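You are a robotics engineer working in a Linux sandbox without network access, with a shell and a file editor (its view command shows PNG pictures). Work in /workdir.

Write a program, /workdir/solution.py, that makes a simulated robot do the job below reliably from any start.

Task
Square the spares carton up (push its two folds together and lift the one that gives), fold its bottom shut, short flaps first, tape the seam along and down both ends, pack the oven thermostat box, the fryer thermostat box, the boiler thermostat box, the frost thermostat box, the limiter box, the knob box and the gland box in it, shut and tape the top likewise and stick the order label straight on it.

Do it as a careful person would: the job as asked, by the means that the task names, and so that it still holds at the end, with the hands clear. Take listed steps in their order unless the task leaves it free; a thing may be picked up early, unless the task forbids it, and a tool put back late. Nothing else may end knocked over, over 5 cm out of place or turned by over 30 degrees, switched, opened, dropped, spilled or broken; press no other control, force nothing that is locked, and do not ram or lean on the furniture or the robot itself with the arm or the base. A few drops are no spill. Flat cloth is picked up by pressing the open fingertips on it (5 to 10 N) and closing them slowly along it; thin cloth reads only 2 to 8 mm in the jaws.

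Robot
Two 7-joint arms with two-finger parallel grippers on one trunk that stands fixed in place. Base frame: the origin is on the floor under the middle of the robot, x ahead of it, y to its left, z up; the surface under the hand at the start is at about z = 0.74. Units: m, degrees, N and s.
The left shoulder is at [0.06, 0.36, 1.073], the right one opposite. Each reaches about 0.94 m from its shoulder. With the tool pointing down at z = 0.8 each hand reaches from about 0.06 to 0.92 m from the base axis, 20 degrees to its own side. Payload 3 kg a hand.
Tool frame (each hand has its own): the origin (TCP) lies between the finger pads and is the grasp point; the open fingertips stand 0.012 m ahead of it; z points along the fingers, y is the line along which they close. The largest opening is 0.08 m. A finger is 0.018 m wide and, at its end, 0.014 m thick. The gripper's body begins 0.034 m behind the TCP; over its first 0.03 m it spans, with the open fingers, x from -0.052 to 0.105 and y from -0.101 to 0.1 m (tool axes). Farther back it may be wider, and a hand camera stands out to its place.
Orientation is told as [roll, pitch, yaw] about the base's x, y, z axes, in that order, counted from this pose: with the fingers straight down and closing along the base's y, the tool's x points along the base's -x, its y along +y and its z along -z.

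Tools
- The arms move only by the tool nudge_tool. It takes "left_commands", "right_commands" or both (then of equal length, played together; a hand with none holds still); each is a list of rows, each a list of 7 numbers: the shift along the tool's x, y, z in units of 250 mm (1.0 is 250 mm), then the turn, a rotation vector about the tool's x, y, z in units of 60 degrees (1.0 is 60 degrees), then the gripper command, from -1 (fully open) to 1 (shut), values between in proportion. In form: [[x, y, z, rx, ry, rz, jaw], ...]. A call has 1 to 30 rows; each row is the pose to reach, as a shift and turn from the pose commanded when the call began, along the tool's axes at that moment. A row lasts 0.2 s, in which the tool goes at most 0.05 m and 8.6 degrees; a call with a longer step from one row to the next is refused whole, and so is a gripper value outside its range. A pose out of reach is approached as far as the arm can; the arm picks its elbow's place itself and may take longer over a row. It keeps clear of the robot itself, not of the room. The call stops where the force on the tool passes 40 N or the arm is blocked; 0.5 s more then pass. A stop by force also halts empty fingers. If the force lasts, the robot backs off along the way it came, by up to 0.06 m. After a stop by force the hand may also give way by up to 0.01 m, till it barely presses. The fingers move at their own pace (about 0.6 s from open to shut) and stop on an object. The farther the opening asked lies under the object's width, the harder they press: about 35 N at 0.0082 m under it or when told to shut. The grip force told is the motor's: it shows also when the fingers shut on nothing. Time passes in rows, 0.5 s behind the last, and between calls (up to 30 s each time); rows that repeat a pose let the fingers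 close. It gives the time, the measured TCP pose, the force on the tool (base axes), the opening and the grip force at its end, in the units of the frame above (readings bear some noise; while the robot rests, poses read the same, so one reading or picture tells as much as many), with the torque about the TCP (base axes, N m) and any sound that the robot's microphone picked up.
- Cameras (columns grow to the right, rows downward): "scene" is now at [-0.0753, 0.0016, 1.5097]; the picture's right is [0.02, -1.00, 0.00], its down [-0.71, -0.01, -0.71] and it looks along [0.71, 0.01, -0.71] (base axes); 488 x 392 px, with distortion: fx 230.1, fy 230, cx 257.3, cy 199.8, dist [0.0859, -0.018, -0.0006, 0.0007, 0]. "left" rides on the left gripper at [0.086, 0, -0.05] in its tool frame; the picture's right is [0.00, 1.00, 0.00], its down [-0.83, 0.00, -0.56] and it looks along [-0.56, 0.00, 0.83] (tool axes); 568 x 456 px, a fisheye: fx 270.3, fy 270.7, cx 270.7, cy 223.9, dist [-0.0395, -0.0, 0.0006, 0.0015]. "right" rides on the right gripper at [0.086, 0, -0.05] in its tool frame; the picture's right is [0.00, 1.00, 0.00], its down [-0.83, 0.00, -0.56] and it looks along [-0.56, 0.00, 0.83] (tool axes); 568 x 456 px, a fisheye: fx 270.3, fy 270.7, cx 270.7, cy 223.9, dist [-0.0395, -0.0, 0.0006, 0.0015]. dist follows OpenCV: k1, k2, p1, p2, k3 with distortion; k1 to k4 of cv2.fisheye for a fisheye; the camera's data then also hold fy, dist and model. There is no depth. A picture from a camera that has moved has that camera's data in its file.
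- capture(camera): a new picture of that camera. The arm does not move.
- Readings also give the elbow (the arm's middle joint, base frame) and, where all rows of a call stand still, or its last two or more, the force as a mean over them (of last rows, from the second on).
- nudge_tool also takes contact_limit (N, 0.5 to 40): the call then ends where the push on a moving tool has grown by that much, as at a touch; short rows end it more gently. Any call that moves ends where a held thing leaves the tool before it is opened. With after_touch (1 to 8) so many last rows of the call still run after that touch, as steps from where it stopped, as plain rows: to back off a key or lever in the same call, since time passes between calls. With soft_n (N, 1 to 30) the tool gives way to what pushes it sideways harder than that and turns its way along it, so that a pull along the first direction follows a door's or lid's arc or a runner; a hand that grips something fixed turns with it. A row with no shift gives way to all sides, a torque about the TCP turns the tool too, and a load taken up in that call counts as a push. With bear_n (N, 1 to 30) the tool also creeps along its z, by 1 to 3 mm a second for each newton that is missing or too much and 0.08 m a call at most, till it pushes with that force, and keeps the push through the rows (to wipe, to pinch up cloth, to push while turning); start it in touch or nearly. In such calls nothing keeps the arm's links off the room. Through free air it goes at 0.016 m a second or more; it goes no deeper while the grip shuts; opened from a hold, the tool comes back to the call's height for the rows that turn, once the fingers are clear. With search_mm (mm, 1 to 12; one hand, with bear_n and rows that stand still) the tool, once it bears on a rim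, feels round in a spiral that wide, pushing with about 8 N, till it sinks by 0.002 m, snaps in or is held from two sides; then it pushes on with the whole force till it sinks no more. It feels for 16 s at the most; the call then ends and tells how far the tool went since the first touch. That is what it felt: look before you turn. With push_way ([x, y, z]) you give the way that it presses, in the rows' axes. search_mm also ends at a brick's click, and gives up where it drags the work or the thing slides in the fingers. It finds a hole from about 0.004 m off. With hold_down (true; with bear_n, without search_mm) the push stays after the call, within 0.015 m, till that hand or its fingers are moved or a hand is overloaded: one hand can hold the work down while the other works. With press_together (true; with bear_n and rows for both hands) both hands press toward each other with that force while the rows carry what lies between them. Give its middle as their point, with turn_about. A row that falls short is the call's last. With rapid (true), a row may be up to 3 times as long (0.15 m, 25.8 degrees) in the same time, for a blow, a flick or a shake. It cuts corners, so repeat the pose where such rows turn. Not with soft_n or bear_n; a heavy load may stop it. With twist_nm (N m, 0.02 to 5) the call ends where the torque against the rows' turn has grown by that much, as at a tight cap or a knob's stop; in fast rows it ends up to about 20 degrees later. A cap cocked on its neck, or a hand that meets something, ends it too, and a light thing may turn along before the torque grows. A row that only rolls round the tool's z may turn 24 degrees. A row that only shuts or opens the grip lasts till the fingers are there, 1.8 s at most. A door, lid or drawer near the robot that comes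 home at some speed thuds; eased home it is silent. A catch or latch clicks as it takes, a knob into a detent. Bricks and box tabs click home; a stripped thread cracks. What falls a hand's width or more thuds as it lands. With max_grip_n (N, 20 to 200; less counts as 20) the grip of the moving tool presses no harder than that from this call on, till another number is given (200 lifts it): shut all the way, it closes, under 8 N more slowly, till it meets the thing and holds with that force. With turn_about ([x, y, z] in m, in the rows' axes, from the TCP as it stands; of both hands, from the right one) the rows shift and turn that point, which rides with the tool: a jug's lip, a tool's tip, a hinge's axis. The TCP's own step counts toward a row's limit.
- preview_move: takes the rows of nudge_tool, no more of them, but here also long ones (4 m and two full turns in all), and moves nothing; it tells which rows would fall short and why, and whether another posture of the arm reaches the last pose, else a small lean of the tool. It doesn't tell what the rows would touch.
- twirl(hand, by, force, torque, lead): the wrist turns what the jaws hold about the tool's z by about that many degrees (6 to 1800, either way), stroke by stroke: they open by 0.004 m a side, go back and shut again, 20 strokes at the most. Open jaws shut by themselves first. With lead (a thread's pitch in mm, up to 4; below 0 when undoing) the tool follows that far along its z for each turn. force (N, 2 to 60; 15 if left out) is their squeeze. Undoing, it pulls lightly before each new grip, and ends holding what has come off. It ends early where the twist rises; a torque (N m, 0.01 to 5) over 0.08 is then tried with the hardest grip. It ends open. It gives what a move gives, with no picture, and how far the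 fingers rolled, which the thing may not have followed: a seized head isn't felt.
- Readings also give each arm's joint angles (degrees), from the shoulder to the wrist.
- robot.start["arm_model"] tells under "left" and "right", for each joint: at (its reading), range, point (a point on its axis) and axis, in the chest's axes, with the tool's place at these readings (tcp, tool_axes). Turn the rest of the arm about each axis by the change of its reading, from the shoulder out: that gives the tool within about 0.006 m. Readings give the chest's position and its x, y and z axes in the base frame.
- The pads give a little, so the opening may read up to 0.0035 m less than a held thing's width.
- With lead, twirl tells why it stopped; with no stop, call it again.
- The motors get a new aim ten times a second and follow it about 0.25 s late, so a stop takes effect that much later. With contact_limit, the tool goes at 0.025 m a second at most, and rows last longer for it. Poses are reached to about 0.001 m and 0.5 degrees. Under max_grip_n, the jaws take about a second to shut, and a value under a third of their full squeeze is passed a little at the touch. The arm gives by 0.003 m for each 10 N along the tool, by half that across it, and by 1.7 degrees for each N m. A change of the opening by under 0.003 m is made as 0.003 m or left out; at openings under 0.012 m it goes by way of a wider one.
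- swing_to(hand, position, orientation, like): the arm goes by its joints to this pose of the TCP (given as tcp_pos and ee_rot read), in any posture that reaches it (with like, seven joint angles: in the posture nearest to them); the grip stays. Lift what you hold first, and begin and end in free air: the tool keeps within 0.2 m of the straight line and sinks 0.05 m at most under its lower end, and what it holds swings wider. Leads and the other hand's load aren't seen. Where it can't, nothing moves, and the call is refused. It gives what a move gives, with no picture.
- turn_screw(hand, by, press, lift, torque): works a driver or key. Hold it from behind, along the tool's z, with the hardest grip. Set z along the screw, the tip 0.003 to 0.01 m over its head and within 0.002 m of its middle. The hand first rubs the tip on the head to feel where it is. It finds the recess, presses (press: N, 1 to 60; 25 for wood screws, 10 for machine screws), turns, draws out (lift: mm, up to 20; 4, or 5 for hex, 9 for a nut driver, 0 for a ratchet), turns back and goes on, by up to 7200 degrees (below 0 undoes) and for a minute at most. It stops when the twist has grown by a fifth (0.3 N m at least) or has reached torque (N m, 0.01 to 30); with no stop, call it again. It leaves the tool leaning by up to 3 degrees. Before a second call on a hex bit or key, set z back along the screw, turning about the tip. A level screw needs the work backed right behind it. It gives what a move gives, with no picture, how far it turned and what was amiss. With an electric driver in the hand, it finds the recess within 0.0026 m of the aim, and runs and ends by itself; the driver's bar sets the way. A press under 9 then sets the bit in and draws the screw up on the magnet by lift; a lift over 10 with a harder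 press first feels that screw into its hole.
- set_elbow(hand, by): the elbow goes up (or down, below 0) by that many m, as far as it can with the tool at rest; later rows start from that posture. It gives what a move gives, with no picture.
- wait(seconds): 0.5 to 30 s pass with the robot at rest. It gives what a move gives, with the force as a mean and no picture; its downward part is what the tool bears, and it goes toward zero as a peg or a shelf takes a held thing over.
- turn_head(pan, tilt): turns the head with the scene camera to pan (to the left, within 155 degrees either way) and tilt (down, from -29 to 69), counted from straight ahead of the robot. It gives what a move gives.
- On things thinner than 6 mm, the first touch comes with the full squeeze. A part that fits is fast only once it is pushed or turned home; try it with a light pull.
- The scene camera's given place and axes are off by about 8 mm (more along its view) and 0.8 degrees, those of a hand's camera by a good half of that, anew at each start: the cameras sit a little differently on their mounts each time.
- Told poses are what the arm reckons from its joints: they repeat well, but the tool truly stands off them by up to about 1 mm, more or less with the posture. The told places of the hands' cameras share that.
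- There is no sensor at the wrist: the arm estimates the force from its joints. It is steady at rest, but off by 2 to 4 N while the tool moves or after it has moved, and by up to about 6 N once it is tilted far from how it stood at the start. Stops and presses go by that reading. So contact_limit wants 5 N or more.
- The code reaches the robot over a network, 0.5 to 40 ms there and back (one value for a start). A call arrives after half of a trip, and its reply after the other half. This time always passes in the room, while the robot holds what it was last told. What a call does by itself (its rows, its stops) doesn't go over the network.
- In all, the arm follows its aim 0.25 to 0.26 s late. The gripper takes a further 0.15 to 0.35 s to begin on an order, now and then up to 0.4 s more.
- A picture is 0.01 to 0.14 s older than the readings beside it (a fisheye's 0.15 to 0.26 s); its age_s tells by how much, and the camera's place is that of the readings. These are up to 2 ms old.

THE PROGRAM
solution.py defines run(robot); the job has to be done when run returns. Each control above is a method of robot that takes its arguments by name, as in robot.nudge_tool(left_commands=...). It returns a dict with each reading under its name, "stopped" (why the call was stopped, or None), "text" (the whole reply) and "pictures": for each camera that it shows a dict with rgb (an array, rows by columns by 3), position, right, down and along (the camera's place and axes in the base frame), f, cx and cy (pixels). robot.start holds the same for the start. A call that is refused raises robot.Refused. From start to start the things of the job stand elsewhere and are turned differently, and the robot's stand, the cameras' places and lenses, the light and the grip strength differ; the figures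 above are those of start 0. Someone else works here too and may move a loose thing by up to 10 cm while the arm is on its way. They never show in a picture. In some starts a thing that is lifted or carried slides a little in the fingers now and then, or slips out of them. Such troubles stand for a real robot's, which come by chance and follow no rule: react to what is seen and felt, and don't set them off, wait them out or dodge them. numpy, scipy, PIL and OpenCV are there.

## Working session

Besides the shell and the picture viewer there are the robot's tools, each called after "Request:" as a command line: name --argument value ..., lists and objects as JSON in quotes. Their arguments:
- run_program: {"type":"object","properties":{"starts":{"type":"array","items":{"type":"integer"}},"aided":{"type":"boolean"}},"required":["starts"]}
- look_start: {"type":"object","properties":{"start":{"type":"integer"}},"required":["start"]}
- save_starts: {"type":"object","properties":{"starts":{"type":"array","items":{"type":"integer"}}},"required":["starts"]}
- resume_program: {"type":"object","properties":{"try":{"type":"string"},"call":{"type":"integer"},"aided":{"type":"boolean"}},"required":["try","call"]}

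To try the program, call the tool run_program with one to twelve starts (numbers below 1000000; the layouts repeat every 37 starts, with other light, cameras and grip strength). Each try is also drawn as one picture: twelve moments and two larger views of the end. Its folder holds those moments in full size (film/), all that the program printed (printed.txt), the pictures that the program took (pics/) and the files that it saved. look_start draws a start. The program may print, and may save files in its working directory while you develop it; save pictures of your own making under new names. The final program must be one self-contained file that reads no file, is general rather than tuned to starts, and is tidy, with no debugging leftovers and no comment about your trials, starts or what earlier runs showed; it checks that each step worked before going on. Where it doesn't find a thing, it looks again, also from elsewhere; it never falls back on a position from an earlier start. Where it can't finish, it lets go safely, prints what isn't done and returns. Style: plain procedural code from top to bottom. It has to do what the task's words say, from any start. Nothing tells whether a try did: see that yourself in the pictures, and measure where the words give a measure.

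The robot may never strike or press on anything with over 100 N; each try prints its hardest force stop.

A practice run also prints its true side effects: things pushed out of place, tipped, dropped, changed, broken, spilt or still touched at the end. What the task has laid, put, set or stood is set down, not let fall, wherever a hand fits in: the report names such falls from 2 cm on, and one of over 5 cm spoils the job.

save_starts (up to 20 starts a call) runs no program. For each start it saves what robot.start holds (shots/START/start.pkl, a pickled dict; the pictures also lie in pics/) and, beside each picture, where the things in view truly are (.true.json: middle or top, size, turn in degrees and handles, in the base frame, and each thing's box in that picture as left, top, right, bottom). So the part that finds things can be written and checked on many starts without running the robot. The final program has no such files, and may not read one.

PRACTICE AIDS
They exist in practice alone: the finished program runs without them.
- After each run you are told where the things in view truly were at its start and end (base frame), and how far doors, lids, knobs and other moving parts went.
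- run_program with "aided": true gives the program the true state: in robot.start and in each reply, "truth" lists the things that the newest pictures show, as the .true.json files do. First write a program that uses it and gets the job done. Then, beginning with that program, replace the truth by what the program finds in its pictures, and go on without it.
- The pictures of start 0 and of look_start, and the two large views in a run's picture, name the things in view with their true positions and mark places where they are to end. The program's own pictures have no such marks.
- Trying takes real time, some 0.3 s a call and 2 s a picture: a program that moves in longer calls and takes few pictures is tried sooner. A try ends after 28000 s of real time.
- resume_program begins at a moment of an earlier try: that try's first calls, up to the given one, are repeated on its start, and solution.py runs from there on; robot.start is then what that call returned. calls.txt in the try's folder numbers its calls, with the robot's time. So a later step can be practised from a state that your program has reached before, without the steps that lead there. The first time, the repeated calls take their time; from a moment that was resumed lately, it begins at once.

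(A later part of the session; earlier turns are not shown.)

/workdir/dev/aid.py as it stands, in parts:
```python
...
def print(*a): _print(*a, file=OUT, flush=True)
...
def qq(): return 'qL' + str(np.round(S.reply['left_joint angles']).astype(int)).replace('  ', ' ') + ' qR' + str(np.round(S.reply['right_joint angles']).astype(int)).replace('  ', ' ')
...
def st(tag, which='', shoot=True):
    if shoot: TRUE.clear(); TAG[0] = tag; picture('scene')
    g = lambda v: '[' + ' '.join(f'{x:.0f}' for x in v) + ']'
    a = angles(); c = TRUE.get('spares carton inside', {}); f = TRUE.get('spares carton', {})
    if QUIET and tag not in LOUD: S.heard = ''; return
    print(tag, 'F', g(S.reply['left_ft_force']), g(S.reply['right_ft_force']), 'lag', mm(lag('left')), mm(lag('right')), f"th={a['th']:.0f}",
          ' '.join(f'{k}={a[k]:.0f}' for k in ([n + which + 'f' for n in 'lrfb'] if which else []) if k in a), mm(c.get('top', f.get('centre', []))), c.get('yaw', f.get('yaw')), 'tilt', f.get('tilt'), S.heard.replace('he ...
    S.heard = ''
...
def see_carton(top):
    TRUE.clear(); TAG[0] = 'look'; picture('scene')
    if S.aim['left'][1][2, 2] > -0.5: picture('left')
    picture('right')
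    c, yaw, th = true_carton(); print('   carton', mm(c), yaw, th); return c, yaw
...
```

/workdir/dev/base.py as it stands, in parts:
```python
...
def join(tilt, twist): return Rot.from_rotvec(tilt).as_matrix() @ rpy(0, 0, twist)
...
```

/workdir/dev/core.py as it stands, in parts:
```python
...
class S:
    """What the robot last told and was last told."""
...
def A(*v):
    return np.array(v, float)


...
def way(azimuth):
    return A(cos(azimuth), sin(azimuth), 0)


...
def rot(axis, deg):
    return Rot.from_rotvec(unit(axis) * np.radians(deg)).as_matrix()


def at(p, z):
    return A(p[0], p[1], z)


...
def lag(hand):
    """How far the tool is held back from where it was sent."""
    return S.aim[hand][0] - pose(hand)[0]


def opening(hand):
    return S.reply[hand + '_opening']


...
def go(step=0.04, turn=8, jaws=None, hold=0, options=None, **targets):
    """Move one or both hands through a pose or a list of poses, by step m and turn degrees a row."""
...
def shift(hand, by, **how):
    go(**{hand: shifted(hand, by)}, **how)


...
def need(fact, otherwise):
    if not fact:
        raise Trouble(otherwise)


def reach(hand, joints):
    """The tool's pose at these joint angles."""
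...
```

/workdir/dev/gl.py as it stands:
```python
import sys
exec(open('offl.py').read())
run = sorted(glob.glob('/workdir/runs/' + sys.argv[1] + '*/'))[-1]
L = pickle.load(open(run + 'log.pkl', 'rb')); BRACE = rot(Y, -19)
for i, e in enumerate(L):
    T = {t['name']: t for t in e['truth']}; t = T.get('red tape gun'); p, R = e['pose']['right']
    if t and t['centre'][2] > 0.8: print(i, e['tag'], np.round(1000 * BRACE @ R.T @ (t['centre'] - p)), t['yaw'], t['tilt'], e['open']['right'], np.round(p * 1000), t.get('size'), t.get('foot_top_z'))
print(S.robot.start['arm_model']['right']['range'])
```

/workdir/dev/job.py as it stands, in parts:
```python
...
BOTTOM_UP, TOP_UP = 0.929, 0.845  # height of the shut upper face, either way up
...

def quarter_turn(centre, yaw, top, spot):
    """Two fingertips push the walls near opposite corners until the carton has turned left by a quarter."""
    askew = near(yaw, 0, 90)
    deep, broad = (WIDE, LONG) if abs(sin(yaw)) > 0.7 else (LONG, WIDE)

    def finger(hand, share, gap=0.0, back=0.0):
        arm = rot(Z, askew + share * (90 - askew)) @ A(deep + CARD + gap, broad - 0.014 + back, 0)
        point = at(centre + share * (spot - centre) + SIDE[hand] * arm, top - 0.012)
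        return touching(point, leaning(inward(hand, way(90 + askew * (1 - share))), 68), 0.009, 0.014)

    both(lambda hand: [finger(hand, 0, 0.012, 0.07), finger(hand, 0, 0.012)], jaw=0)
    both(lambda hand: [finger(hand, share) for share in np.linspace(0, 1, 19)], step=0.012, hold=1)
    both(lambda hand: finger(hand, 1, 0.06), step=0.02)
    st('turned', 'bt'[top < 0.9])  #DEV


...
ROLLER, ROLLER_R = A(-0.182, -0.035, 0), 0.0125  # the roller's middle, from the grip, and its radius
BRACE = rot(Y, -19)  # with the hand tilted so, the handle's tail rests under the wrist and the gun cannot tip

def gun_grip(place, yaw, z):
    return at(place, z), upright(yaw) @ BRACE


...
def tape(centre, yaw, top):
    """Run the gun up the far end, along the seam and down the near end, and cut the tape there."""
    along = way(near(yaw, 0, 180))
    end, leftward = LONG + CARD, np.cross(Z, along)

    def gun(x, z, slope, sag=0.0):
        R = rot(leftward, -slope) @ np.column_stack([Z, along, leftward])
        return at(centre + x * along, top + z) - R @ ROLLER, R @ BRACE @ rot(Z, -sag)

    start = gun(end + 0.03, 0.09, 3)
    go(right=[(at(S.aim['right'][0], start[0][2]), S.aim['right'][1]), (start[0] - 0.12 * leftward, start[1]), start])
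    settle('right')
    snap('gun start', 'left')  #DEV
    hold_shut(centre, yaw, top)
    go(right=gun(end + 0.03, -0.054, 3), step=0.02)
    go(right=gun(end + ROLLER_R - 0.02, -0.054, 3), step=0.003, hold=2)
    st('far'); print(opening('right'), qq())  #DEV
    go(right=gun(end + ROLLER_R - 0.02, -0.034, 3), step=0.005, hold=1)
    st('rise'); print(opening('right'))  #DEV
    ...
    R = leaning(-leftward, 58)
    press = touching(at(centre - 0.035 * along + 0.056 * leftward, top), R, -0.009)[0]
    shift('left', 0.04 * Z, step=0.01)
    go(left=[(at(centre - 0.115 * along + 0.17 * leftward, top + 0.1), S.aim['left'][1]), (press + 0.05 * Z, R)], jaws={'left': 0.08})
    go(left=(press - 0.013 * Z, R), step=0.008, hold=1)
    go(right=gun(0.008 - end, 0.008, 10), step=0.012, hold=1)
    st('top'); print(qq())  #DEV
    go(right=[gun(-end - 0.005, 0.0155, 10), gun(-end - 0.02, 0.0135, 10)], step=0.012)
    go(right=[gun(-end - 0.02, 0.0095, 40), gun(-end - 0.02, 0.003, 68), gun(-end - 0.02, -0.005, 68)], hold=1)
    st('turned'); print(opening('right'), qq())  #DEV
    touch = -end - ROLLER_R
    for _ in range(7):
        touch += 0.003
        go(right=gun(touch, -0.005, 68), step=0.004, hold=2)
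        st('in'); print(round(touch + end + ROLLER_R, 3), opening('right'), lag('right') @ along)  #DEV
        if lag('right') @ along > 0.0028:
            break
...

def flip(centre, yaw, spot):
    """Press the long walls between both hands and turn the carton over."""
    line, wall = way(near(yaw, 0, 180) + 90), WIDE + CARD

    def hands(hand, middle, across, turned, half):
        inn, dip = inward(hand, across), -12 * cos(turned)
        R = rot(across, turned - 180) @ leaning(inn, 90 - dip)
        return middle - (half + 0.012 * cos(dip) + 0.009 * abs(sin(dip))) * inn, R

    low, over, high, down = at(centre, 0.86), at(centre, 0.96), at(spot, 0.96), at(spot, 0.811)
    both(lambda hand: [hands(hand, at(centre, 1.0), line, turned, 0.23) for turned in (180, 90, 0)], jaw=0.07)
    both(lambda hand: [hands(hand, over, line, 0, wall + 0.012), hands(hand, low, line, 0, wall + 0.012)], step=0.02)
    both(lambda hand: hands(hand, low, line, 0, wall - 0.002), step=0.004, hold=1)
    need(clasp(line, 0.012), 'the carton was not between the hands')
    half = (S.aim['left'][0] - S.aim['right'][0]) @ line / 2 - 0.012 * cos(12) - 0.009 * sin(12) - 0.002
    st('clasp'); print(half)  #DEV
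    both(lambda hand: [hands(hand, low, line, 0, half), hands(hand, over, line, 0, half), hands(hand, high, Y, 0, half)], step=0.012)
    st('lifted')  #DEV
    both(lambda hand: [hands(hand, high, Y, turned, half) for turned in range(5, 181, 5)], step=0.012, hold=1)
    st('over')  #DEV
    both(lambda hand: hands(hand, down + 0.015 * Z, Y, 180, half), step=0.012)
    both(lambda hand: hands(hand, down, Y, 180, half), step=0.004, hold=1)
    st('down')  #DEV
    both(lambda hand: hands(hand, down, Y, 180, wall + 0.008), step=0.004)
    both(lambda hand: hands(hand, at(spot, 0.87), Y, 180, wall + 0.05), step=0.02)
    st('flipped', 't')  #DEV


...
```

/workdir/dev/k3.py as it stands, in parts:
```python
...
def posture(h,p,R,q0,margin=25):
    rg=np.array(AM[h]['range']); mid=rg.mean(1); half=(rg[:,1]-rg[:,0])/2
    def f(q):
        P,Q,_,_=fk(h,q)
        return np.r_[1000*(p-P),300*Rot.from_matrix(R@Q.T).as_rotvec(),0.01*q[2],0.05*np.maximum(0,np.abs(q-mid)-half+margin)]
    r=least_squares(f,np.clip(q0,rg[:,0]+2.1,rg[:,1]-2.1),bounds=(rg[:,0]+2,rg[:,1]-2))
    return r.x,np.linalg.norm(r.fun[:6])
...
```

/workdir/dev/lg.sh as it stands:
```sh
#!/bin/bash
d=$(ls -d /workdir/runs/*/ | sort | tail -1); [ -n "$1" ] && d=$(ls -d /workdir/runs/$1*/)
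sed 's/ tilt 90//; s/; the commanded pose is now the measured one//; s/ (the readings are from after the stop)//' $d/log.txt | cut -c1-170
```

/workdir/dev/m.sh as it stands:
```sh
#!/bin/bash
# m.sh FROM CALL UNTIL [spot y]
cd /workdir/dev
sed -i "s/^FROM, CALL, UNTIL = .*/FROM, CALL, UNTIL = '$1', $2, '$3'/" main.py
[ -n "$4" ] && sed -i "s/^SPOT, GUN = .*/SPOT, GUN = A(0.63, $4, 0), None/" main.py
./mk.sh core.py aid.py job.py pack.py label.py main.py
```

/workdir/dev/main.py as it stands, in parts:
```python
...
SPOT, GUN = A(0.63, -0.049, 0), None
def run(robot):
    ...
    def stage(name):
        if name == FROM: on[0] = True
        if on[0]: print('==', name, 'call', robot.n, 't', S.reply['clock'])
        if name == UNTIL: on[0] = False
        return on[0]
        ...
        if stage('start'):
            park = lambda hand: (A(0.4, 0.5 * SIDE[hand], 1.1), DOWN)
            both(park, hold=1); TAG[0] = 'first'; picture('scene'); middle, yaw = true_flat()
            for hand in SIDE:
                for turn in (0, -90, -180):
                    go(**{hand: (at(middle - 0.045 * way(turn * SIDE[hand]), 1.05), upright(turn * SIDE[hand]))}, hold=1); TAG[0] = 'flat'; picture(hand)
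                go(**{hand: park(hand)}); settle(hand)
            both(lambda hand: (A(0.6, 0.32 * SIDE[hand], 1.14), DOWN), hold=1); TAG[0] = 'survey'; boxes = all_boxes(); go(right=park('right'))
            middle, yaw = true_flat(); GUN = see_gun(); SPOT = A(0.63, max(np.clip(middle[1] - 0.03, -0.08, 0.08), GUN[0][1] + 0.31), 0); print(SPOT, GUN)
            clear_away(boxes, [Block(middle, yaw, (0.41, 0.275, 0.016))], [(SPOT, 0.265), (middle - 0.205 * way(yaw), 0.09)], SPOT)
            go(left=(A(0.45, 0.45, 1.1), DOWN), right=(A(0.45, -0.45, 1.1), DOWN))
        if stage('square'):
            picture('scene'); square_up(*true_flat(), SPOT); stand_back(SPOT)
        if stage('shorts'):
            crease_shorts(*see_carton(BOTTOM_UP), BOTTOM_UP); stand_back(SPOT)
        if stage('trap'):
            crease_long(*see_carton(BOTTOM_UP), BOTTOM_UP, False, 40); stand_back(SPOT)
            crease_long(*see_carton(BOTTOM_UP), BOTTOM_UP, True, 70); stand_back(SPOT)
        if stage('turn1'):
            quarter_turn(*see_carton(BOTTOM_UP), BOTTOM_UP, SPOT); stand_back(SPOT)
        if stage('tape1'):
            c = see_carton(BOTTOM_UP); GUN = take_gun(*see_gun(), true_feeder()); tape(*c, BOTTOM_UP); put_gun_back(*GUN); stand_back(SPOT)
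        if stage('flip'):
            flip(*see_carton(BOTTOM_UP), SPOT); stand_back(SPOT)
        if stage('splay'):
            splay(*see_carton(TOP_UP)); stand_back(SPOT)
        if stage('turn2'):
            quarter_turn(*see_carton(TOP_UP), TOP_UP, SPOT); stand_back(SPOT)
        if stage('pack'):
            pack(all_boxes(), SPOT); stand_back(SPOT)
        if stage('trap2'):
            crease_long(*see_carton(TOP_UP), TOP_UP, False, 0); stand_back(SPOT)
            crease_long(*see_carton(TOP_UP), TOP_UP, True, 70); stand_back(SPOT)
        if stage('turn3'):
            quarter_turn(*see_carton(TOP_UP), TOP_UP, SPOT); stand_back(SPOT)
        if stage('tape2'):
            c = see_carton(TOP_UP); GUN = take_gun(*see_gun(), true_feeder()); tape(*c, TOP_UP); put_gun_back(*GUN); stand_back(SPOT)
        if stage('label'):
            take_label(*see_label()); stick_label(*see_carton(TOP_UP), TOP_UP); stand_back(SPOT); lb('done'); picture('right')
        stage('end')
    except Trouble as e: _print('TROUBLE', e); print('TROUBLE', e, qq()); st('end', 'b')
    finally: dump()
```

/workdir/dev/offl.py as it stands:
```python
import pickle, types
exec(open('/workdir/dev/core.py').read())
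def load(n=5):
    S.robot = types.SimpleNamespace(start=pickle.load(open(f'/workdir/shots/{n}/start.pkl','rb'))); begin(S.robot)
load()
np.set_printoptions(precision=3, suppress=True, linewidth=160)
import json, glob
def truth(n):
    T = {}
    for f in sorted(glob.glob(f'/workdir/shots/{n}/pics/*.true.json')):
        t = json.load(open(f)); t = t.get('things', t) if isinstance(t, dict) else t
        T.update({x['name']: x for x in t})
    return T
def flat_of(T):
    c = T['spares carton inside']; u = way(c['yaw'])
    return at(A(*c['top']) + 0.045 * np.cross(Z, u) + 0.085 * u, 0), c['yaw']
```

Request:
resume_program --try "082_start3" --call 213 --aided true

```text
start 3: the program ran to its end; ended at 319 s after 8 calls; force stops 0; side effects: sp gun is still touched; picture: runs/083_start3/film.png
truly, at the start (base frame, m): spares carton middle [0.541, 0.021, 0.742], turned -86.0 degrees; oven thermostat box middle [0.521, 0.266, 0.76], turned -95.0 degrees; spares carton inside top [0.496, 0.018, 0.828], turned -86.0 degrees; fryer thermostat box middle [0.631, 0.237, 0.76], turned -100.0 degrees; boiler thermostat box middle [0.757, 0.014, 0.76], turned 98.0 degrees; frost thermostat box middle [0.531, 0.356, 0.76], turned -173.0 degrees; limiter box middle [0.628, 0.341, 0.758], turned 80.0 degrees; knob box middle [0.79, 0.166, 0.761], turned -110.0 degrees; gland box middle [0.755, 0.395, 0.755], turned 13.0 degrees; order label middle [0.703, -0.528, 0.815], turned -93.0 degrees; spares carton back top flap middle [0.648, -0.141, 0.752], turned to 0.0 degrees (shut 90.0, open 0.0); spares carton back wall middle [0.554, -0.148, 0.752], turned to 178.0 degrees (shut 90.0, open 0.0); spares carton front top flap middle [0.634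, 0.028, 0.742], turned to 0.0 degrees (shut 90.0, open 0.0); spares carton left top flap middle [0.628, 0.063, 0.749], turned to 0.0 degrees (shut 90.0, open 0.0); spares carton back bottom flap middle [0.46, -0.155, 0.752], turned to 0.0 degrees (shut 90.0, open 0.0); spares carton left wall middle [0.538, 0.056, 0.749], turned to 2.0 degrees (shut 90.0, open 0.0)
truly, at the end (base frame, m): spares carton middle [0.647, -0.135, 0.876], turned 1.0 degrees; spares carton inside top [0.645, -0.049, 0.921], turned 1.0 degrees; fryer thermostat box middle [0.631, 0.237, 0.76], turned -100.0 degrees; frost thermostat box middle [0.531, 0.356, 0.76], turned -173.0 degrees; limiter box middle [0.628, 0.341, 0.758], turned 80.0 degrees; knob box middle [0.72, 0.521, 0.761], turned 0.0 degrees; gland box middle [0.755, 0.395, 0.755], turned 13.0 degrees; red tape gun middle [0.343, -0.088, 0.973], turned -1.0 degrees; spares carton left wall middle [0.523, -0.051, 0.876], turned to 89.9 degrees (shut 90.0, open 0.0); spares carton left bottom flap middle [0.567, -0.05, 0.923], turned to 90.0 degrees (shut 90.0, open 0.0); spares carton left top flap middle [0.523, -0.051, 0.787], turned to 0.0 degrees (shut 90.0, open 0.0); spares carton back wall middle [0.643, 0.038, 0.876], turned to 90.1 degrees (shut 90.0, open 0.0); spares carton back bottom flap middle [0.644, -0.005, 0.927], turned to 90.3 degrees (shut 90.0, open 0.0); spares carton back top flap middle [0.643, 0.038, 0.783], turned to 0.4 degrees (shut 90.0, open 0.0); spares carton front bottom flap middle [0.646, -0.092, 0.927], turned to 90.2 degrees (shut 90.0, open 0.0); spares carton front top flap middle [0.647, -0.134, 0.783], turned to 1.0 degrees (shut 90.0, open 0.0)
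truly, parts that move: spares carton back top flap turns from 90 (shut) to 0 (open) degrees: 0 at the start, 0 to 0.4 on the way, 0.4 at the end; spares carton back wall turns from 90 (shut) to 0 (open) degrees: 178 at the start, 90.1 to 178 on the way, 90.1 at the end; spares carton front top flap turns from 90 (shut) to 0 (open) degrees: 0 at the start, 0 to 1 on the way, 1 at the end; spares carton left top flap turns from 90 (shut) to 0 (open) degrees: 0 at the start, 0 to 0 on the way, 0 at the end; spares carton back bottom flap turns from 90 (shut) to 0 (open) degrees: 0 at the start, 0 to 90.3 on the way, 90.3 at the end; spares carton left wall turns from 90 (shut) to 0 (open) degrees: 2 at the start, 2 to 89.9 on the way, 89.9 at the end; spares carton left bottom flap turns from 90 (shut) to 0 (open) degrees: 90 at the start, 90 to 90 on the way, 90 at the end; spares carton front bottom flap turns from 90 (shut) to 0 (open) degrees: 90.2 at the start, 90.2 to 90.2 on the way, 90.2 at the end
```

```bash
cd /workdir/dev; ./lg.sh | cut -c1-110; python3 lv.py 083 2 3 l/side 120,60,440,360
```

```text
off F [1 3 1] [1 2 -5] lag [2 0 13] [-0 0 1] th=90  [645 -49 921] 1.0 
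away F [3 1 1] [1 1 -4] lag [2 -1 11] [-1 -0 1] th=90  [645 -49 921] 1.0 tilt None 
TROUBLE a pose is out of reach
/workdir/runs/083_start3/ (600, 1920, 3)
```

View /workdir/view/a.png

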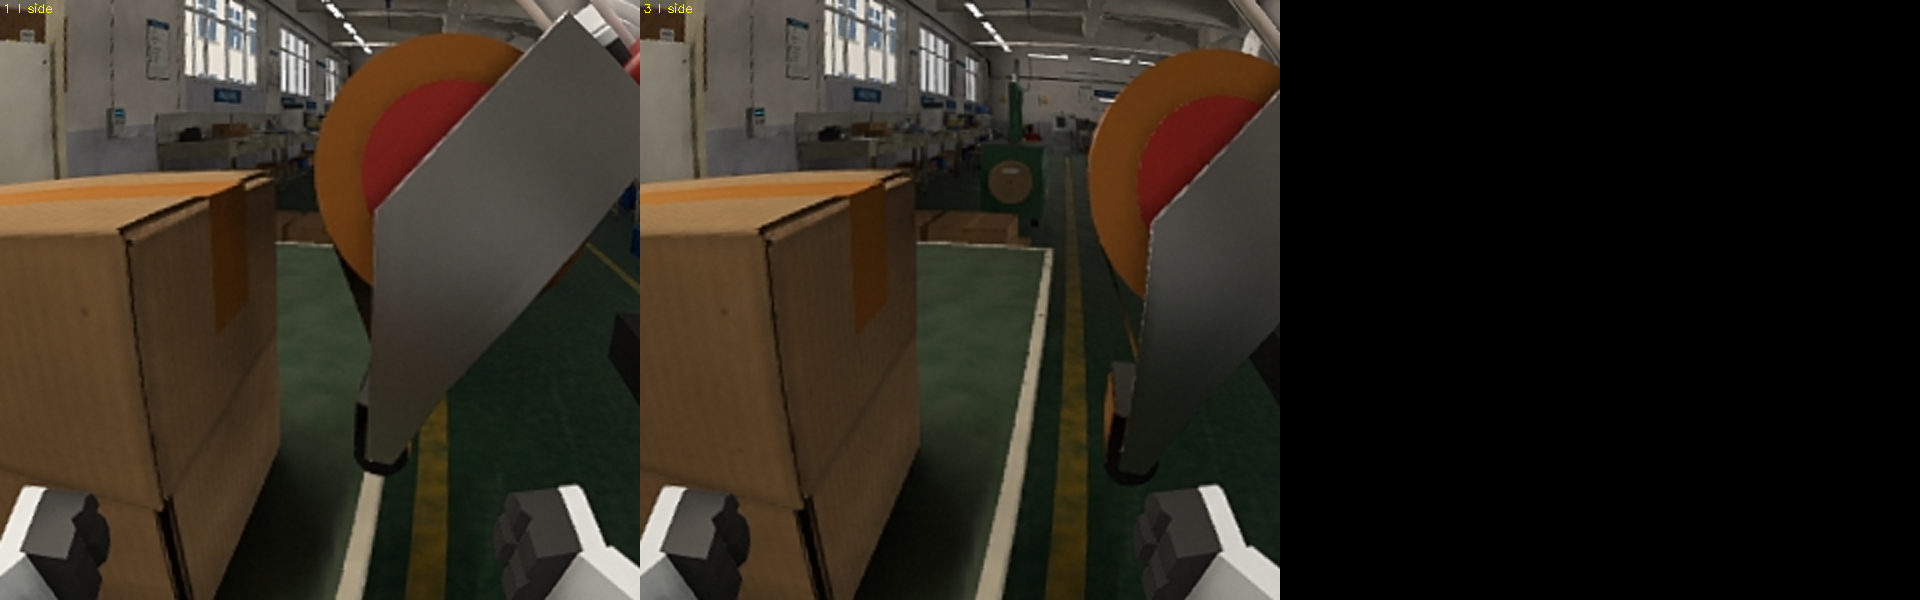

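```bash
cd /workdir/dev
cat > r1.py <<'EOF'
exec(open('offl.py').read()); exec(open('job.py').read())
def gun(centre, top, x, z, slope):
    R = rot(Y, -slope) @ np.column_stack([Z, X, Y])
    return at(centre + x * X, top + z) - R @ ROLLER, R @ BRACE
end = 0.124
def q4(c, top, *a):
    qs = [posture('right', *gun(c, top, *a), sw) for sw in (30,)]
    return '---' if qs[0] is None else f'{qs[0][3]:3.0f}'
for x in (0.62, 0.635, 0.65):
    for y in (-0.08, -0.04, 0, 0.04, 0.08):
        c = A(x, y, 0)
        print(x, y, 'far', q4(c, .929, end + .03, .09, 3), q4(c, .929, end + .025, .03, 3), q4(c, .929, end + .025, -.054, 3), q4(c, .845, end + .025, -.054, 3),
              'near', [q4(c, .929, -end - .017, z, s) for z, s in ((.008, 50), (0.003, 65), (-0.003, 80), (-0.005, 95), (-0.054, 95), (-0.054, 75))])
G = []
for n in range(37):
    T = truth(n); m, yaw = flat_of(T); t = T['red tape gun']; g = A(*t['centre']) + rot(Z, t['yaw']) @ A(-0.042, -0.017, 0)
    B = [A(*v['centre']) for k, v in T.items() if k.endswith(' box')]
    def cnt(s): return sum(np.linalg.norm((b - s)[:2]) < 0.245 or np.linalg.norm((b - (m - 0.205 * way(yaw)))[:2]) < 0.07 for b in B)
    s0 = A(0.63, max(np.clip(m[1] - 0.03, -0.08, 0.08), g[1] + 0.31), 0)
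    G.append((round(m[1], 2), round(g[1] + .31, 2), cnt(s0), cnt(A(0.64, max(-0.03, g[1] + .31), 0)), cnt(A(0.64, max(0, g[1] + .31), 0)), len(B)))
print(np.array(G).T)
EOF
python3 r1.py
```

```text
0.62 -0.08 far  63  70  74  74 near ['167', '171', '171', '171', '171', '171']
0.62 -0.04 far  59  67  71  71 near ['162', '169', '171', '170', '170', '171']
0.62 0 far  55  63  68  68 near ['158', '164', '169', '170', '166', '168']
0.62 0.04 far  49  59  63  63 near ['153', '158', '164', '165', '162', '162']
0.62 0.08 far  36  51  56  57 near ['147', '153', '157', '159', '156', '156']
0.635 -0.08 far  55  64  68  68 near ['165', '171', '171', '171', '171', '171']
0.635 -0.04 far  51  61  65  65 near ['161', '168', '171', '171', '169', '171']
0.635 0 far  46  56  62  61 near ['157', '163', '168', '168', '165', '166']
0.635 0.04 far  34  51  56  56 near ['151', '157', '162', '163', '160', '161']
0.635 0.08 far ---  40  48  48 near ['146', '151', '156', '157', '155', '155']
0.65 -0.08 far  45  56  62  62 near ['164', '169', '171', '170', '170', '171']
0.65 -0.04 far  39  53  59  59 near ['160', '165', '170', '171', '167', '169']
0.65 0 far  26  47  54  54 near ['154', '162', '166', '166', '163', '164']
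0.65 0.04 far ---  38  46  46 near ['149', '156', '161', '161', '159', '159']
0.65 0.08 far --- ---  32  32 near ['144', '150', '155', '156', '153', '153']Traceback (most recent call last):
  File "/workdir/dev/r1.py", line 16, in <module>
    T = truth(n); m, yaw = flat_of(T); t = T['red tape gun']; g = A(*t['centre']) + rot(Z, t['yaw']) @ A(-0.042, -0.017, 0)
                                           ~^^^^^^^^^^^^^^^^
KeyError: 'red tape gun'
```

```bash
cd /workdir/dev; cat > r1.py <<'EOF'
exec(open('offl.py').read()); exec(open('job.py').read())
G = []
for n in range(37):
    T = truth(n); m, yaw = flat_of(T); t = T.get('red tape gun'); g = A(*t['centre']) + rot(Z, t['yaw']) @ A(-0.042, -0.017, 0) if t else A(0.6, -0.33, 0)
    B = [A(*v['centre']) for k, v in T.items() if k.endswith(' box')]
    def cnt(s): return sum(np.linalg.norm((b - s)[:2]) < 0.245 or np.linalg.norm((b - (m - 0.205 * way(yaw)))[:2]) < 0.07 for b in B)
    s0 = A(0.63, max(np.clip(m[1] - 0.03, -0.08, 0.08), g[1] + 0.31), 0)
    G.append((round(m[1]*100), round(100*(g[1] + .31)), cnt(s0), cnt(A(0.63, max(-0.02, g[1] + .31), 0)), cnt(A(0.63, max(0, g[1] + .31), 0)), len(B)))
print(np.array(G).T, np.array(G).sum(0))
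EOF
python3 r1.py
```

```text
[[  1   9   1  -6   7  -2  -9  -7   2   8  -1  -6  -3  -6  -2   1   2   3   0   4  -6   0  13  -6   8  -2  -8  -4  -5 -10  -6  -2  -8   0  -6  -7   4]
 [ -2  -2  -2  -2  -2  -3  -2  -2  -2   7  -5  -2  -2  -9  -3  -2  -2   2  -2  -2  -8  -2  -2  -6   7  -2 -10  -6  -2  -2  -2  -2  -2  -2  -2  -2  -2]
 [  0   1   0   1   1   0   1   1   0   1   1   2   0   0   0   1   1   0   0   0   1   0   1   0   1   0   0   0   1   2   0   0   1   1   0   2   0]
 [  0   0   0   1   1   0   1   1   0   1   1   2   0   0   0   1   1   0   0   0   1   0   1   1   1   0   1   0   1   2   0   0   1   1   0   2   0]
 [  0   0   0   3   1   1   1   1   0   1   1   2   0   0   0   2   1   0   0   0   3   0   1   1   1   1   3   1   2   2   1   0   3   1   1   3   0]
 [  7   7   7   7   7   7   7   7   7   7   7   7   7   7   7   7   7   7   7   7   7   7   7   7   7   7   7   7   7   7   7   7   7   7   7   7   7]] [-49 -86  21  22  38 259]
```

```bash
cd /workdir/dev; python3 - <<'EOF'
s = open('job.py').read()
a = s.index("    go(right=[gun(-end - 0.02, 0.0095, 40)")
b = s.index("def flip(")
new = '''    go(right=[gun(-end - 0.02, 0.0095, 50), gun(-end - 0.02, 0.005, 80), gun(-end - 0.02, 0.001, 96)], hold=1)
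    st('turned'); print(opening('right'), qq())  #DEV
    touch, sag = -end - ROLLER_R, pried()
    go(right=gun(-end - 0.02, -0.0065, 96, sag), step=0.004)
    for _ in range(6):
        touch += 0.003
        go(right=gun(touch, -0.0065, 96, sag), step=0.004, hold=1)
        st('in'); print(round(touch + end + ROLLER_R, 3), opening('right'), round(lag('right') @ along, 4))  #DEV
        if lag('right') @ along > 0.0018:
            break
    go(right=gun(touch, -0.051, 96, sag), step=0.005, hold=1)
    st('near'); print(opening('right'), qq())  #DEV
    sag, S.heard = pried(), ''
    for slope, deeper in ((70, 0.002), (48, 0.004), (42, 0.005), (38, 0.006), (35, 0.007), (32, 0.008)):
        go(right=gun(touch + deeper, -0.051 - deeper, slope, sag), step=0.005, turn=4, hold=1)
        cut = 'snap' in S.heard
        st('cut'); print(slope, opening('right'), qq())  #DEV
        if cut:
            break
    need(cut, 'the tape was not cut')
    go(right=gun(-end - 0.06, -0.058, slope, sag), step=0.008)
    shift('left', 0.05 * Z, step=0.01)
    st('taped', 'bt'[top < 0.9])  #DEV


'''
s = s[:a] + new + s[b:]
s = s.replace('''def gun_grip(place''', '''def pried():
    """By how many degrees the gun's handle has levered the jaws apart."""
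    return max(0, (opening('right') - 0.022) / 0.00033)


def gun_grip(place''')
s = s.replace("start = gun(end + 0.03, 0.09, 3)", "start = gun(end + 0.03, 0.03, 3)")
s = s.replace("go(right=[(at(S.aim['right'][0], start[0][2]), S.aim['right'][1]), (start[0] - 0.12 * leftward, start[1]), start])", "go(right=[(at(S.aim['right'][0], 1.12), S.aim['right'][1]), (start[0] - 0.16 * leftward + 0.03 * Z, start[1]), start])")
s = s.replace('''def quarter_turn(centre, yaw, top, spot):
    """Two fingertips push the walls near opposite corners until the carton has turned left by a quarter."""''', '''def quarter_turn(centre, yaw, top, spot, short=0):
    """Two fingertips push the walls near opposite corners until the carton has turned left by a quarter, less short degrees."""''')
s = s.replace("share * (90 - askew)) @", "share * (90 - short - askew)) @").replace("way(90 + askew * (1 - share))", "way(90 + askew * (1 - share) - short * share)")
open('job.py', 'w').write(s)
s = open('main.py').read()
s = s.replace("quarter_turn(*see_carton(BOTTOM_UP), BOTTOM_UP, SPOT)", "quarter_turn(*see_carton(BOTTOM_UP), BOTTOM_UP, SPOT, 10)")
s = s.replace("""        if stage('turn3'):
            quarter_turn(*see_carton(TOP_UP), TOP_UP, SPOT)""", """        if stage('turn3'):
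            quarter_turn(*see_carton(TOP_UP), TOP_UP, SPOT, 10)""")
s = s.replace("max(np.clip(middle[1] - 0.03, -0.08, 0.08), GUN[0][1] + 0.31)", "max(-0.025, GUN[0][1] + 0.31)")
open('main.py', 'w').write(s)
EOF
./m.sh turn1 126 splay -0.025
```

```text
(no output)
```

Request:
resume_program --try "079_start3" --call 126 --aided true

```text
start 3: the program ran to its end; ended at 277 s after 46 calls; force stops 0; side effects: sp carton back bottom is still touched; sp gun is still touched; picture: runs/084_start3/film.png
truly, at the start (base frame, m): spares carton middle [0.541, 0.021, 0.742], turned -86.0 degrees; oven thermostat box middle [0.521, 0.266, 0.76], turned -95.0 degrees; spares carton inside top [0.496, 0.018, 0.828], turned -86.0 degrees; fryer thermostat box middle [0.631, 0.237, 0.76], turned -100.0 degrees; boiler thermostat box middle [0.757, 0.014, 0.76], turned 98.0 degrees; frost thermostat box middle [0.531, 0.356, 0.76], turned -173.0 degrees; limiter box middle [0.628, 0.341, 0.758], turned 80.0 degrees; knob box middle [0.79, 0.166, 0.761], turned -110.0 degrees; gland box middle [0.755, 0.395, 0.755], turned 13.0 degrees; order label middle [0.703, -0.528, 0.815], turned -93.0 degrees; spares carton back top flap middle [0.648, -0.141, 0.752], turned to 0.0 degrees (shut 90.0, open 0.0); spares carton back wall middle [0.554, -0.148, 0.752], turned to 178.0 degrees (shut 90.0, open 0.0); spares carton front top flap middle [0.634, 0.028, 0.742], turned to 0.0 degrees (shut 90.0, open 0.0); spares carton left top flap middle [0.628, 0.063, 0.749], turned to 0.0 degrees (shut 90.0, open 0.0); spares carton back bottom flap middle [0.46, -0.155, 0.752], turned to 0.0 degrees (shut 90.0, open 0.0); spares carton left wall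 middle [0.538, 0.056, 0.749], turned to 2.0 degrees (shut 90.0, open 0.0)
truly, at the end (base frame, m): oven thermostat box middle [0.521, 0.266, 0.76], turned -95.0 degrees; spares carton inside top [0.632, -0.025, 0.921], turned -10.0 degrees; fryer thermostat box middle [0.631, 0.237, 0.76], turned -100.0 degrees; boiler thermostat box middle [0.6, 0.461, 0.76], turned 0.0 degrees; frost thermostat box middle [0.531, 0.356, 0.76], turned -173.0 degrees; limiter box middle [0.628, 0.341, 0.758], turned 80.0 degrees; knob box middle [0.72, 0.521, 0.761], turned 0.0 degrees; gland box middle [0.755, 0.395, 0.755], turned 13.0 degrees; order label middle [0.703, -0.528, 0.815], turned -93.0 degrees; spares carton back bottom flap middle [0.639, 0.018, 0.927], turned to 90.3 degrees (shut 90.0, open 0.0); red tape gun middle [0.387, 0.019, 1.032], turned -10.0 degrees; spares carton back wall middle [0.647, 0.061, 0.876], turned to 90.1 degrees (shut 90.0, open 0.0); spares carton left bottom flap middle [0.554, -0.011, 0.923], turned to 90.0 degrees (shut 90.0, open 0.0); spares carton front bottom flap middle [0.624, -0.067, 0.927], turned to 90.2 degrees (shut 90.0, open 0.0); spares carton left wall middle [0.512, -0.003, 0.876], turned to 89.9 degrees (shut 90.0, open 0.0); spares carton back top flap middle [0.647, 0.061, 0.783], turned to 0.5 degrees (shut 90.0, open 0.0)
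truly, parts that move: spares carton back top flap turns from 90 (shut) to 0 (open) degrees: 0 at the start, 0 to 0.6 on the way, 0.5 at the end; spares carton back wall turns from 90 (shut) to 0 (open) degrees: 178 at the start, 45 to 178 on the way, 90.1 at the end; spares carton front top flap turns from 90 (shut) to 0 (open) degrees: 0 at the start, -2.7 to 1 on the way, 1 at the end; spares carton left top flap turns from 90 (shut) to 0 (open) degrees: 0 at the start, 0 to 0 on the way, 0 at the end; spares carton back bottom flap turns from 90 (shut) to 0 (open) degrees: 0 at the start, 0 to 90.3 on the way, 90.3 at the end; spares carton left wall turns from 90 (shut) to 0 (open) degrees: 2 at the start, 2 to 135 on the way, 89.9 at the end; spares carton front bottom flap turns from 90 (shut) to 0 (open) degrees: 0 at the start, 0 to 90.3 on the way, 90.2 at the end; spares carton left bottom flap turns from 90 (shut) to 0 (open) degrees: 0 at the start, 0 to 100 on the way, 90 at the end
TROUBLE a pose is out of reach
```

```bash
cd /workdir/dev; ./lg.sh; python3 gl.py 084 | cut -c1-50 | tail -n +8
```

```text
== turn1 call 126 t 202.5
   carton [632 -49 0] -93.0 89.9
turned F [2 2 0] [-0 2 0] lag [-1 1 -1] [-0 0 -0] th=90 lbf=87 rbf=87 fbf=41 bbf=42 [632 -25 921] -10.0 
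== tape1 call 134 t 212.6
   carton [632 -25 0] -10.0 89.9
   aside [-0 0 0]
   gun gripped [-40 17 -0] 5.0 0 0.022
   force 20.7
   gun lifted [-41 17 -1] 4.0 1 0.022
   gun start [-40 18 0] -19.0 89 0.022
   settle left [ -2.  14.  43. 107. -11.  62.  35.] [ 38.  11.   0. 108.   0.  61.  28.]
tent F [1 -1 12] [1 1 -4] lag [-1 0 -6] [-1 -0 1] th=90 lbf=90 fbf=90 bbf=90 [617 -109 876] -10.0 
far F [-2 1 14] [5 1 -4] lag [-0 1 -6] [-2 2 0] th=90  [617 -110 876] -10.0 
0.0229 qL[ 38 18  0 114  0 47 28] qR[-6 36 26 88 73 49 61]
rise F [-2 1 14] [5 0 -4] lag [-0 1 -6] [-2 2 1] th=90  [617 -110 876] -10.0  rip
0.0229
rise F [-2 0 14] [1 1 -4] lag [-0 1 -6] [-0 -1 1] th=90  [617 -110 876] -10.0 
0.022
begun F [-2 0 13] [2 0 7] lag [-0 1 -6] [-0 -0 -4] th=90 lbf=90 fbf=90 bbf=90 [617 -110 876] -10.0  rip, rip, rip
0.022 qL[ 38 18  0 114  0 47 28] qR[ -8 17 30 106 83 47 54]
top F [2 2 28] [3 -0 11] lag [-2 1 -13] [-1 0 -4] th=90  [617 -110 876] -10.0  rip, rip, rip
qL[ 22 26 -4 111 74 64 49] qR[ -6 -9 34 134 103 49 46]
TROUBLE a pose is out of reach qL[ 22 26 -4 111 74 64 50] qR[ 16 -21 38 161 163 50 -46]
end F [3 2 28] [2 1 -5] lag [-3 -0 -13] [0 0 0] th=90 rbf=90 fbf=90 bbf=90 [632 -25 921] -10.0 
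17 top [-41.  17.   1.] -12.0 90 0.022 [ 522.   -5
18 end [-42.  17.   0.] -10.0 90 0.022 [ 342.   26
[[-164.0, 164.0], [-99.0, 99.0], [-164.0, 164.0], 
```

```bash
cd /workdir/dev; cat > r1.py <<'EOF'
exec(open('offl.py').read()); exec(open('job.py').read())
def gun(centre, yaw, top, x, z, slope):
    along = way(yaw); l = np.cross(Z, along)
    R = rot(l, -slope) @ np.column_stack([Z, along, l])
    return at(centre + x * along, top + z) - R @ ROLLER, R @ BRACE
end = 0.124
low, high = np.array(S.robot.start['arm_model']['right']['range']).T
def ik(p, R, q0, j, v):
    def err(q):
        p1, R1 = reach('right', q); return np.r_[1000 * (p - p1), 300 * Rot.from_matrix(R @ R1.T).as_rotvec(), 0.05 * (q[j] - v)]
    f = least_squares(err, q0); return f.x, np.linalg.norm(f.fun[:6])
for yaw, y in ((0, -0.02), (-10, -0.025), (10, 0.0), (20, -0.02)):
    print('yaw', yaw, y)
    for v in (-20, 10, 40, 60):
        q = A(-6, -9, 34, 134, 103, 49, 46); out = []
        for a in ((0.008 - end, 0.008, 10), (-end - .02, .0095, 50), (-end - .02, .005, 80), (-end - .02, 0, 96), (-end - .01, -.054, 96), (-end - .01, -.054, 36)):
            q, e = ik(*gun(A(0.632, y, 0), yaw, .929, *a), q, 2, v); out.append(' '.join(f'{x:.0f}' for x in q) + ('!' if e > 1 else ''))
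        print('  ', ' | '.join(out))
EOF
python3 r1.py
```

```text
yaw 0 -0.02
   44 -6 -20 132 89 56 47 | 60 -28 -20 158 124 36 -19 | 61 -19 -20 170 146 60 -71 | 60 -1 -20 172 149 84 -91 | 60 16 -20 167 150 96 -92 | 53 -14 -20 152 115 46 -2
   13 -6 10 132 91 58 47 | 29 -27 10 160 124 47 -10 | 34 -19 10 171 148 64 -64 | 31 -1 10 172 149 84 -91 | 26 15 10 166 144 91 -99 | 22 -14 10 153 116 52 1
   -18 -8 40 132 93 62 47 | -2 -35 40 162 127 61 -0 | 7 -24 40 172 152 70 -55 | 1 -1 40 172 150 84 -90 | -10 21 40 165 138 84 -106 | -9 -18 40 154 118 60 5
   -40 -12 60 132 96 67 48 | -23 -54 60 164 134 78 13 | -8 -33 60 173 157 75 -45 | -19 -2 60 172 150 85 -89 | -39 41 60 162 129 67 -121 | -64 87 81 145 243 9 -195
yaw -10 -0.025
   50 -8 -20 134 99 42 46 | 68 -22 -20 152 150 30 -36 | 73 -13 -20 164 171 58 -80 | 76 3 -20 166 175 80 -94 | 76 17 -20 163 176 91 -90 | 61 -12 -20 148 135 37 -11
   19 -8 10 134 101 46 46 | 38 -21 10 153 147 35 -24 | 45 -12 10 164 172 59 -75 | 45 3 10 166 174 80 -95 | 41 17 10 162 170 90 -98 | 31 -12 10 149 135 41 -6
   -13 -10 40 134 103 51 47 | 8 -28 40 155 145 43 -10 | 17 -16 40 164 173 60 -67 | 14 3 40 166 173 80 -96 | 5 23 40 162 162 87 -109 | 0 -15 40 150 135 46 -0
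   -35 -16 60 135 106 57 49 | -11 -43 60 157 145 53 6 | -0 -22 60 165 175 61 -59 | -7 5 60 166 172 80 -99 | -29 48 60 159 147 73 -132 | -86 161 60 154 219 67 -225
yaw 10 0.0
   41 -1 -20 127 82 68 47 | 51 -27 -20 159 103 49 -9 | 48 -19 -20 171 122 66 -61 | 46 -0 -20 171 124 86 -88 | 45 16 -20 165 125 97 -93 | 46 -12 -20 151 99 57 3
   10 -1 10 127 82 68 47 | 18 -26 10 160 107 62 -5 | 20 -19 10 172 125 73 -57 | 16 -0 10 171 124 87 -88 | 12 16 10 164 121 90 -97 | 15 -11 10 151 101 63 4
   -20 -2 40 127 83 69 47 | -14 -34 40 161 113 78 -0 | -8 -24 40 173 129 82 -51 | -14 -0 40 171 124 87 -88 | -21 21 40 163 116 80 -102 | -16 -15 40 151 104 70 6
   -40 -3 60 127 84 70 47 | -37 -54 60 163 124 98 9 | -24 -34 60 175 136 92 -43 | -34 -1 60 171 125 87 -87 | -47 37 60 162 110 62 -108 | -69 91 81 152 -73 13 116
yaw 20 -0.02
   33 3 -20 122 73 83 45 | 33 -24 -20 157 82 69 -4 | 26 -16 -20 169 92 80 -55 | 24 3 -20 166 94 92 -85 | 26 18 -20 160 96 98 -92 | 33 -9 -20 148 82 73 5
   4 3 10 122 73 82 46 | 1 -23 10 157 87 81 -5 | -3 -15 10 169 94 87 -54 | -6 3 10 166 93 91 -85 | -6 17 10 160 92 89 -93 | 3 -8 10 147 84 77 4
   -26 3 40 122 71 80 46 | -32 -30 40 157 94 96 -5 | -32 -19 40 169 98 96 -54 | -36 3 40 166 92 89 -85 | -39 23 40 160 87 78 -93 | -28 -11 40 147 86 82 4
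   -45 5 60 122 70 78 47 | -57 -49 60 158 105 118 -2 | -52 -29 60 170 103 107 -52 | -57 5 60 166 91 87 -85 | -63 37 60 161 79 61 -91 | -81 115 85 149 -63 47 99
```

```bash
cd /workdir/dev
python3 - <<'EOF'
s = open('job.py').read()
s = s.replace('''def quarter_turn(centre, yaw, top, spot, short=0):
    """Two fingertips push the walls near opposite corners until the carton has turned left by a quarter, less short degrees."""''', '''def quarter_turn(centre, yaw, top, spot):
    """Two fingertips push the walls near opposite corners until the carton has turned left by a quarter."""''')
s = s.replace("share * (90 - short - askew)) @", "share * (90 - askew)) @").replace("way(90 + askew * (1 - share) - short * share)", "way(90 + askew * (1 - share))")
s = s.replace("go(right=[gun(-end - 0.02, 0.0095, 50), gun(-end - 0.02, 0.005, 80), gun(-end - 0.02, 0.001, 96)], hold=1)", "go(right=[gun(-end - 0.018, 0.0095, 50), gun(-end - 0.018, 0.005, 80), gun(-end - 0.018, 0.001, 96)], hold=1)")
s = s.replace("go(right=gun(-end - 0.02, -0.0065, 96, sag), step=0.004)", "go(right=gun(-end - 0.018, -0.0065, 96, sag), step=0.004)")
open('job.py', 'w').write(s)
s = open('main.py').read()
s = s.replace("SPOT, 10)", "SPOT)").replace("A(0.63, max(-0.025,", "A(0.635, max(-0.01,").replace("A(0.63, -0.025", "A(0.635, -0.025")
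open('main.py', 'w').write(s)
EOF
sed -i 's/A(0.63, \$4/A(0.635, $4/' m.sh; ./m.sh turn1 126 splay -0.01
```

```text
(no output)
```

Request:
resume_program --try "079_start3" --call 126 --aided true

```text
start 3: the program ran to its end; ended at 354 s after 91 calls; force stops 0; side effects: none; picture: runs/085_start3/film.png
truly, at the start (base frame, m): spares carton middle [0.541, 0.021, 0.742], turned -86.0 degrees; oven thermostat box middle [0.521, 0.266, 0.76], turned -95.0 degrees; spares carton inside top [0.496, 0.018, 0.828], turned -86.0 degrees; fryer thermostat box middle [0.631, 0.237, 0.76], turned -100.0 degrees; boiler thermostat box middle [0.757, 0.014, 0.76], turned 98.0 degrees; frost thermostat box middle [0.531, 0.356, 0.76], turned -173.0 degrees; limiter box middle [0.628, 0.341, 0.758], turned 80.0 degrees; knob box middle [0.79, 0.166, 0.761], turned -110.0 degrees; gland box middle [0.755, 0.395, 0.755], turned 13.0 degrees; order label middle [0.703, -0.528, 0.815], turned -93.0 degrees; spares carton back top flap middle [0.648, -0.141, 0.752], turned to 0.0 degrees (shut 90.0, open 0.0); spares carton back wall middle [0.554, -0.148, 0.752], turned to 178.0 degrees (shut 90.0, open 0.0); spares carton front top flap middle [0.634, 0.028, 0.742], turned to 0.0 degrees (shut 90.0, open 0.0); spares carton left top flap middle [0.628, 0.063, 0.749], turned to 0.0 degrees (shut 90.0, open 0.0); spares carton back bottom flap middle [0.46, -0.155, 0.752], turned to 0.0 degrees (shut 90.0, open 0.0); spares carton left wall middle [0.538, 0.056, 0.749], turned to 2.0 degrees (shut 90.0, open 0.0)
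truly, at the end (base frame, m): spares carton middle [0.637, -0.096, 0.792], turned -180.0 degrees; oven thermostat box middle [0.521, 0.266, 0.76], turned -95.0 degrees; fryer thermostat box middle [0.631, 0.237, 0.76], turned -100.0 degrees; boiler thermostat box middle [0.6, 0.461, 0.76], turned 0.0 degrees; frost thermostat box middle [0.531, 0.356, 0.76], turned -173.0 degrees; limiter box middle [0.628, 0.341, 0.758], turned 80.0 degrees; knob box middle [0.72, 0.521, 0.761], turned 0.0 degrees; gland box middle [0.755, 0.395, 0.755], turned 13.0 degrees; order label middle [0.703, -0.528, 0.815], turned -93.0 degrees; red tape gun middle [0.726, -0.338, 0.769], turned 5.0 degrees; spares carton back top flap middle [0.637, 0.077, 0.886], turned to 0.8 degrees (shut 90.0, open 0.0); spares carton front top flap middle [0.637, -0.096, 0.886], turned to 0.5 degrees (shut 90.0, open 0.0); label feeder middle [0.729, -0.529, 0.777], turned -93.0 degrees; spares carton back wall middle [0.637, 0.077, 0.792], turned to 90.1 degrees (shut 90.0, open 0.0); spares carton right top flap middle [0.515, -0.01, 0.882], turned to -0.0 degrees (shut 90.0, open 0.0); spares carton left top flap middle [0.759, -0.009, 0.882], turned to 0.0 degrees (shut 90.0, open 0.0)
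truly, parts that move: spares carton back top flap turns from 90 (shut) to 0 (open) degrees: 0 at the start, 0 to 1.1 on the way, 0.8 at the end; spares carton back wall turns from 90 (shut) to 0 (open) degrees: 178 at the start, 90.1 to 178 on the way, 90.1 at the end; spares carton front top flap turns from 90 (shut) to 0 (open) degrees: 0 at the start, 0 to 0.9 on the way, 0.5 at the end; spares carton left top flap turns from 90 (shut) to 0 (open) degrees: 0 at the start, 0 to 0 on the way, 0 at the end; spares carton back bottom flap turns from 90 (shut) to 0 (open) degrees: 0 at the start, 0 to 90.3 on the way, 90.2 at the end; spares carton left wall turns from 90 (shut) to 0 (open) degrees: 2 at the start, 2 to 89.9 on the way, 89.9 at the end; spares carton right wall turns from 90 (shut) to 0 (open) degrees: 89.9 at the start, 89.9 to 89.9 on the way, 89.9 at the end; spares carton right bottom flap turns from 90 (shut) to 0 (open) degrees: 86.7 at the start, 86.7 to 90 on the way, 89.9 at the end
```

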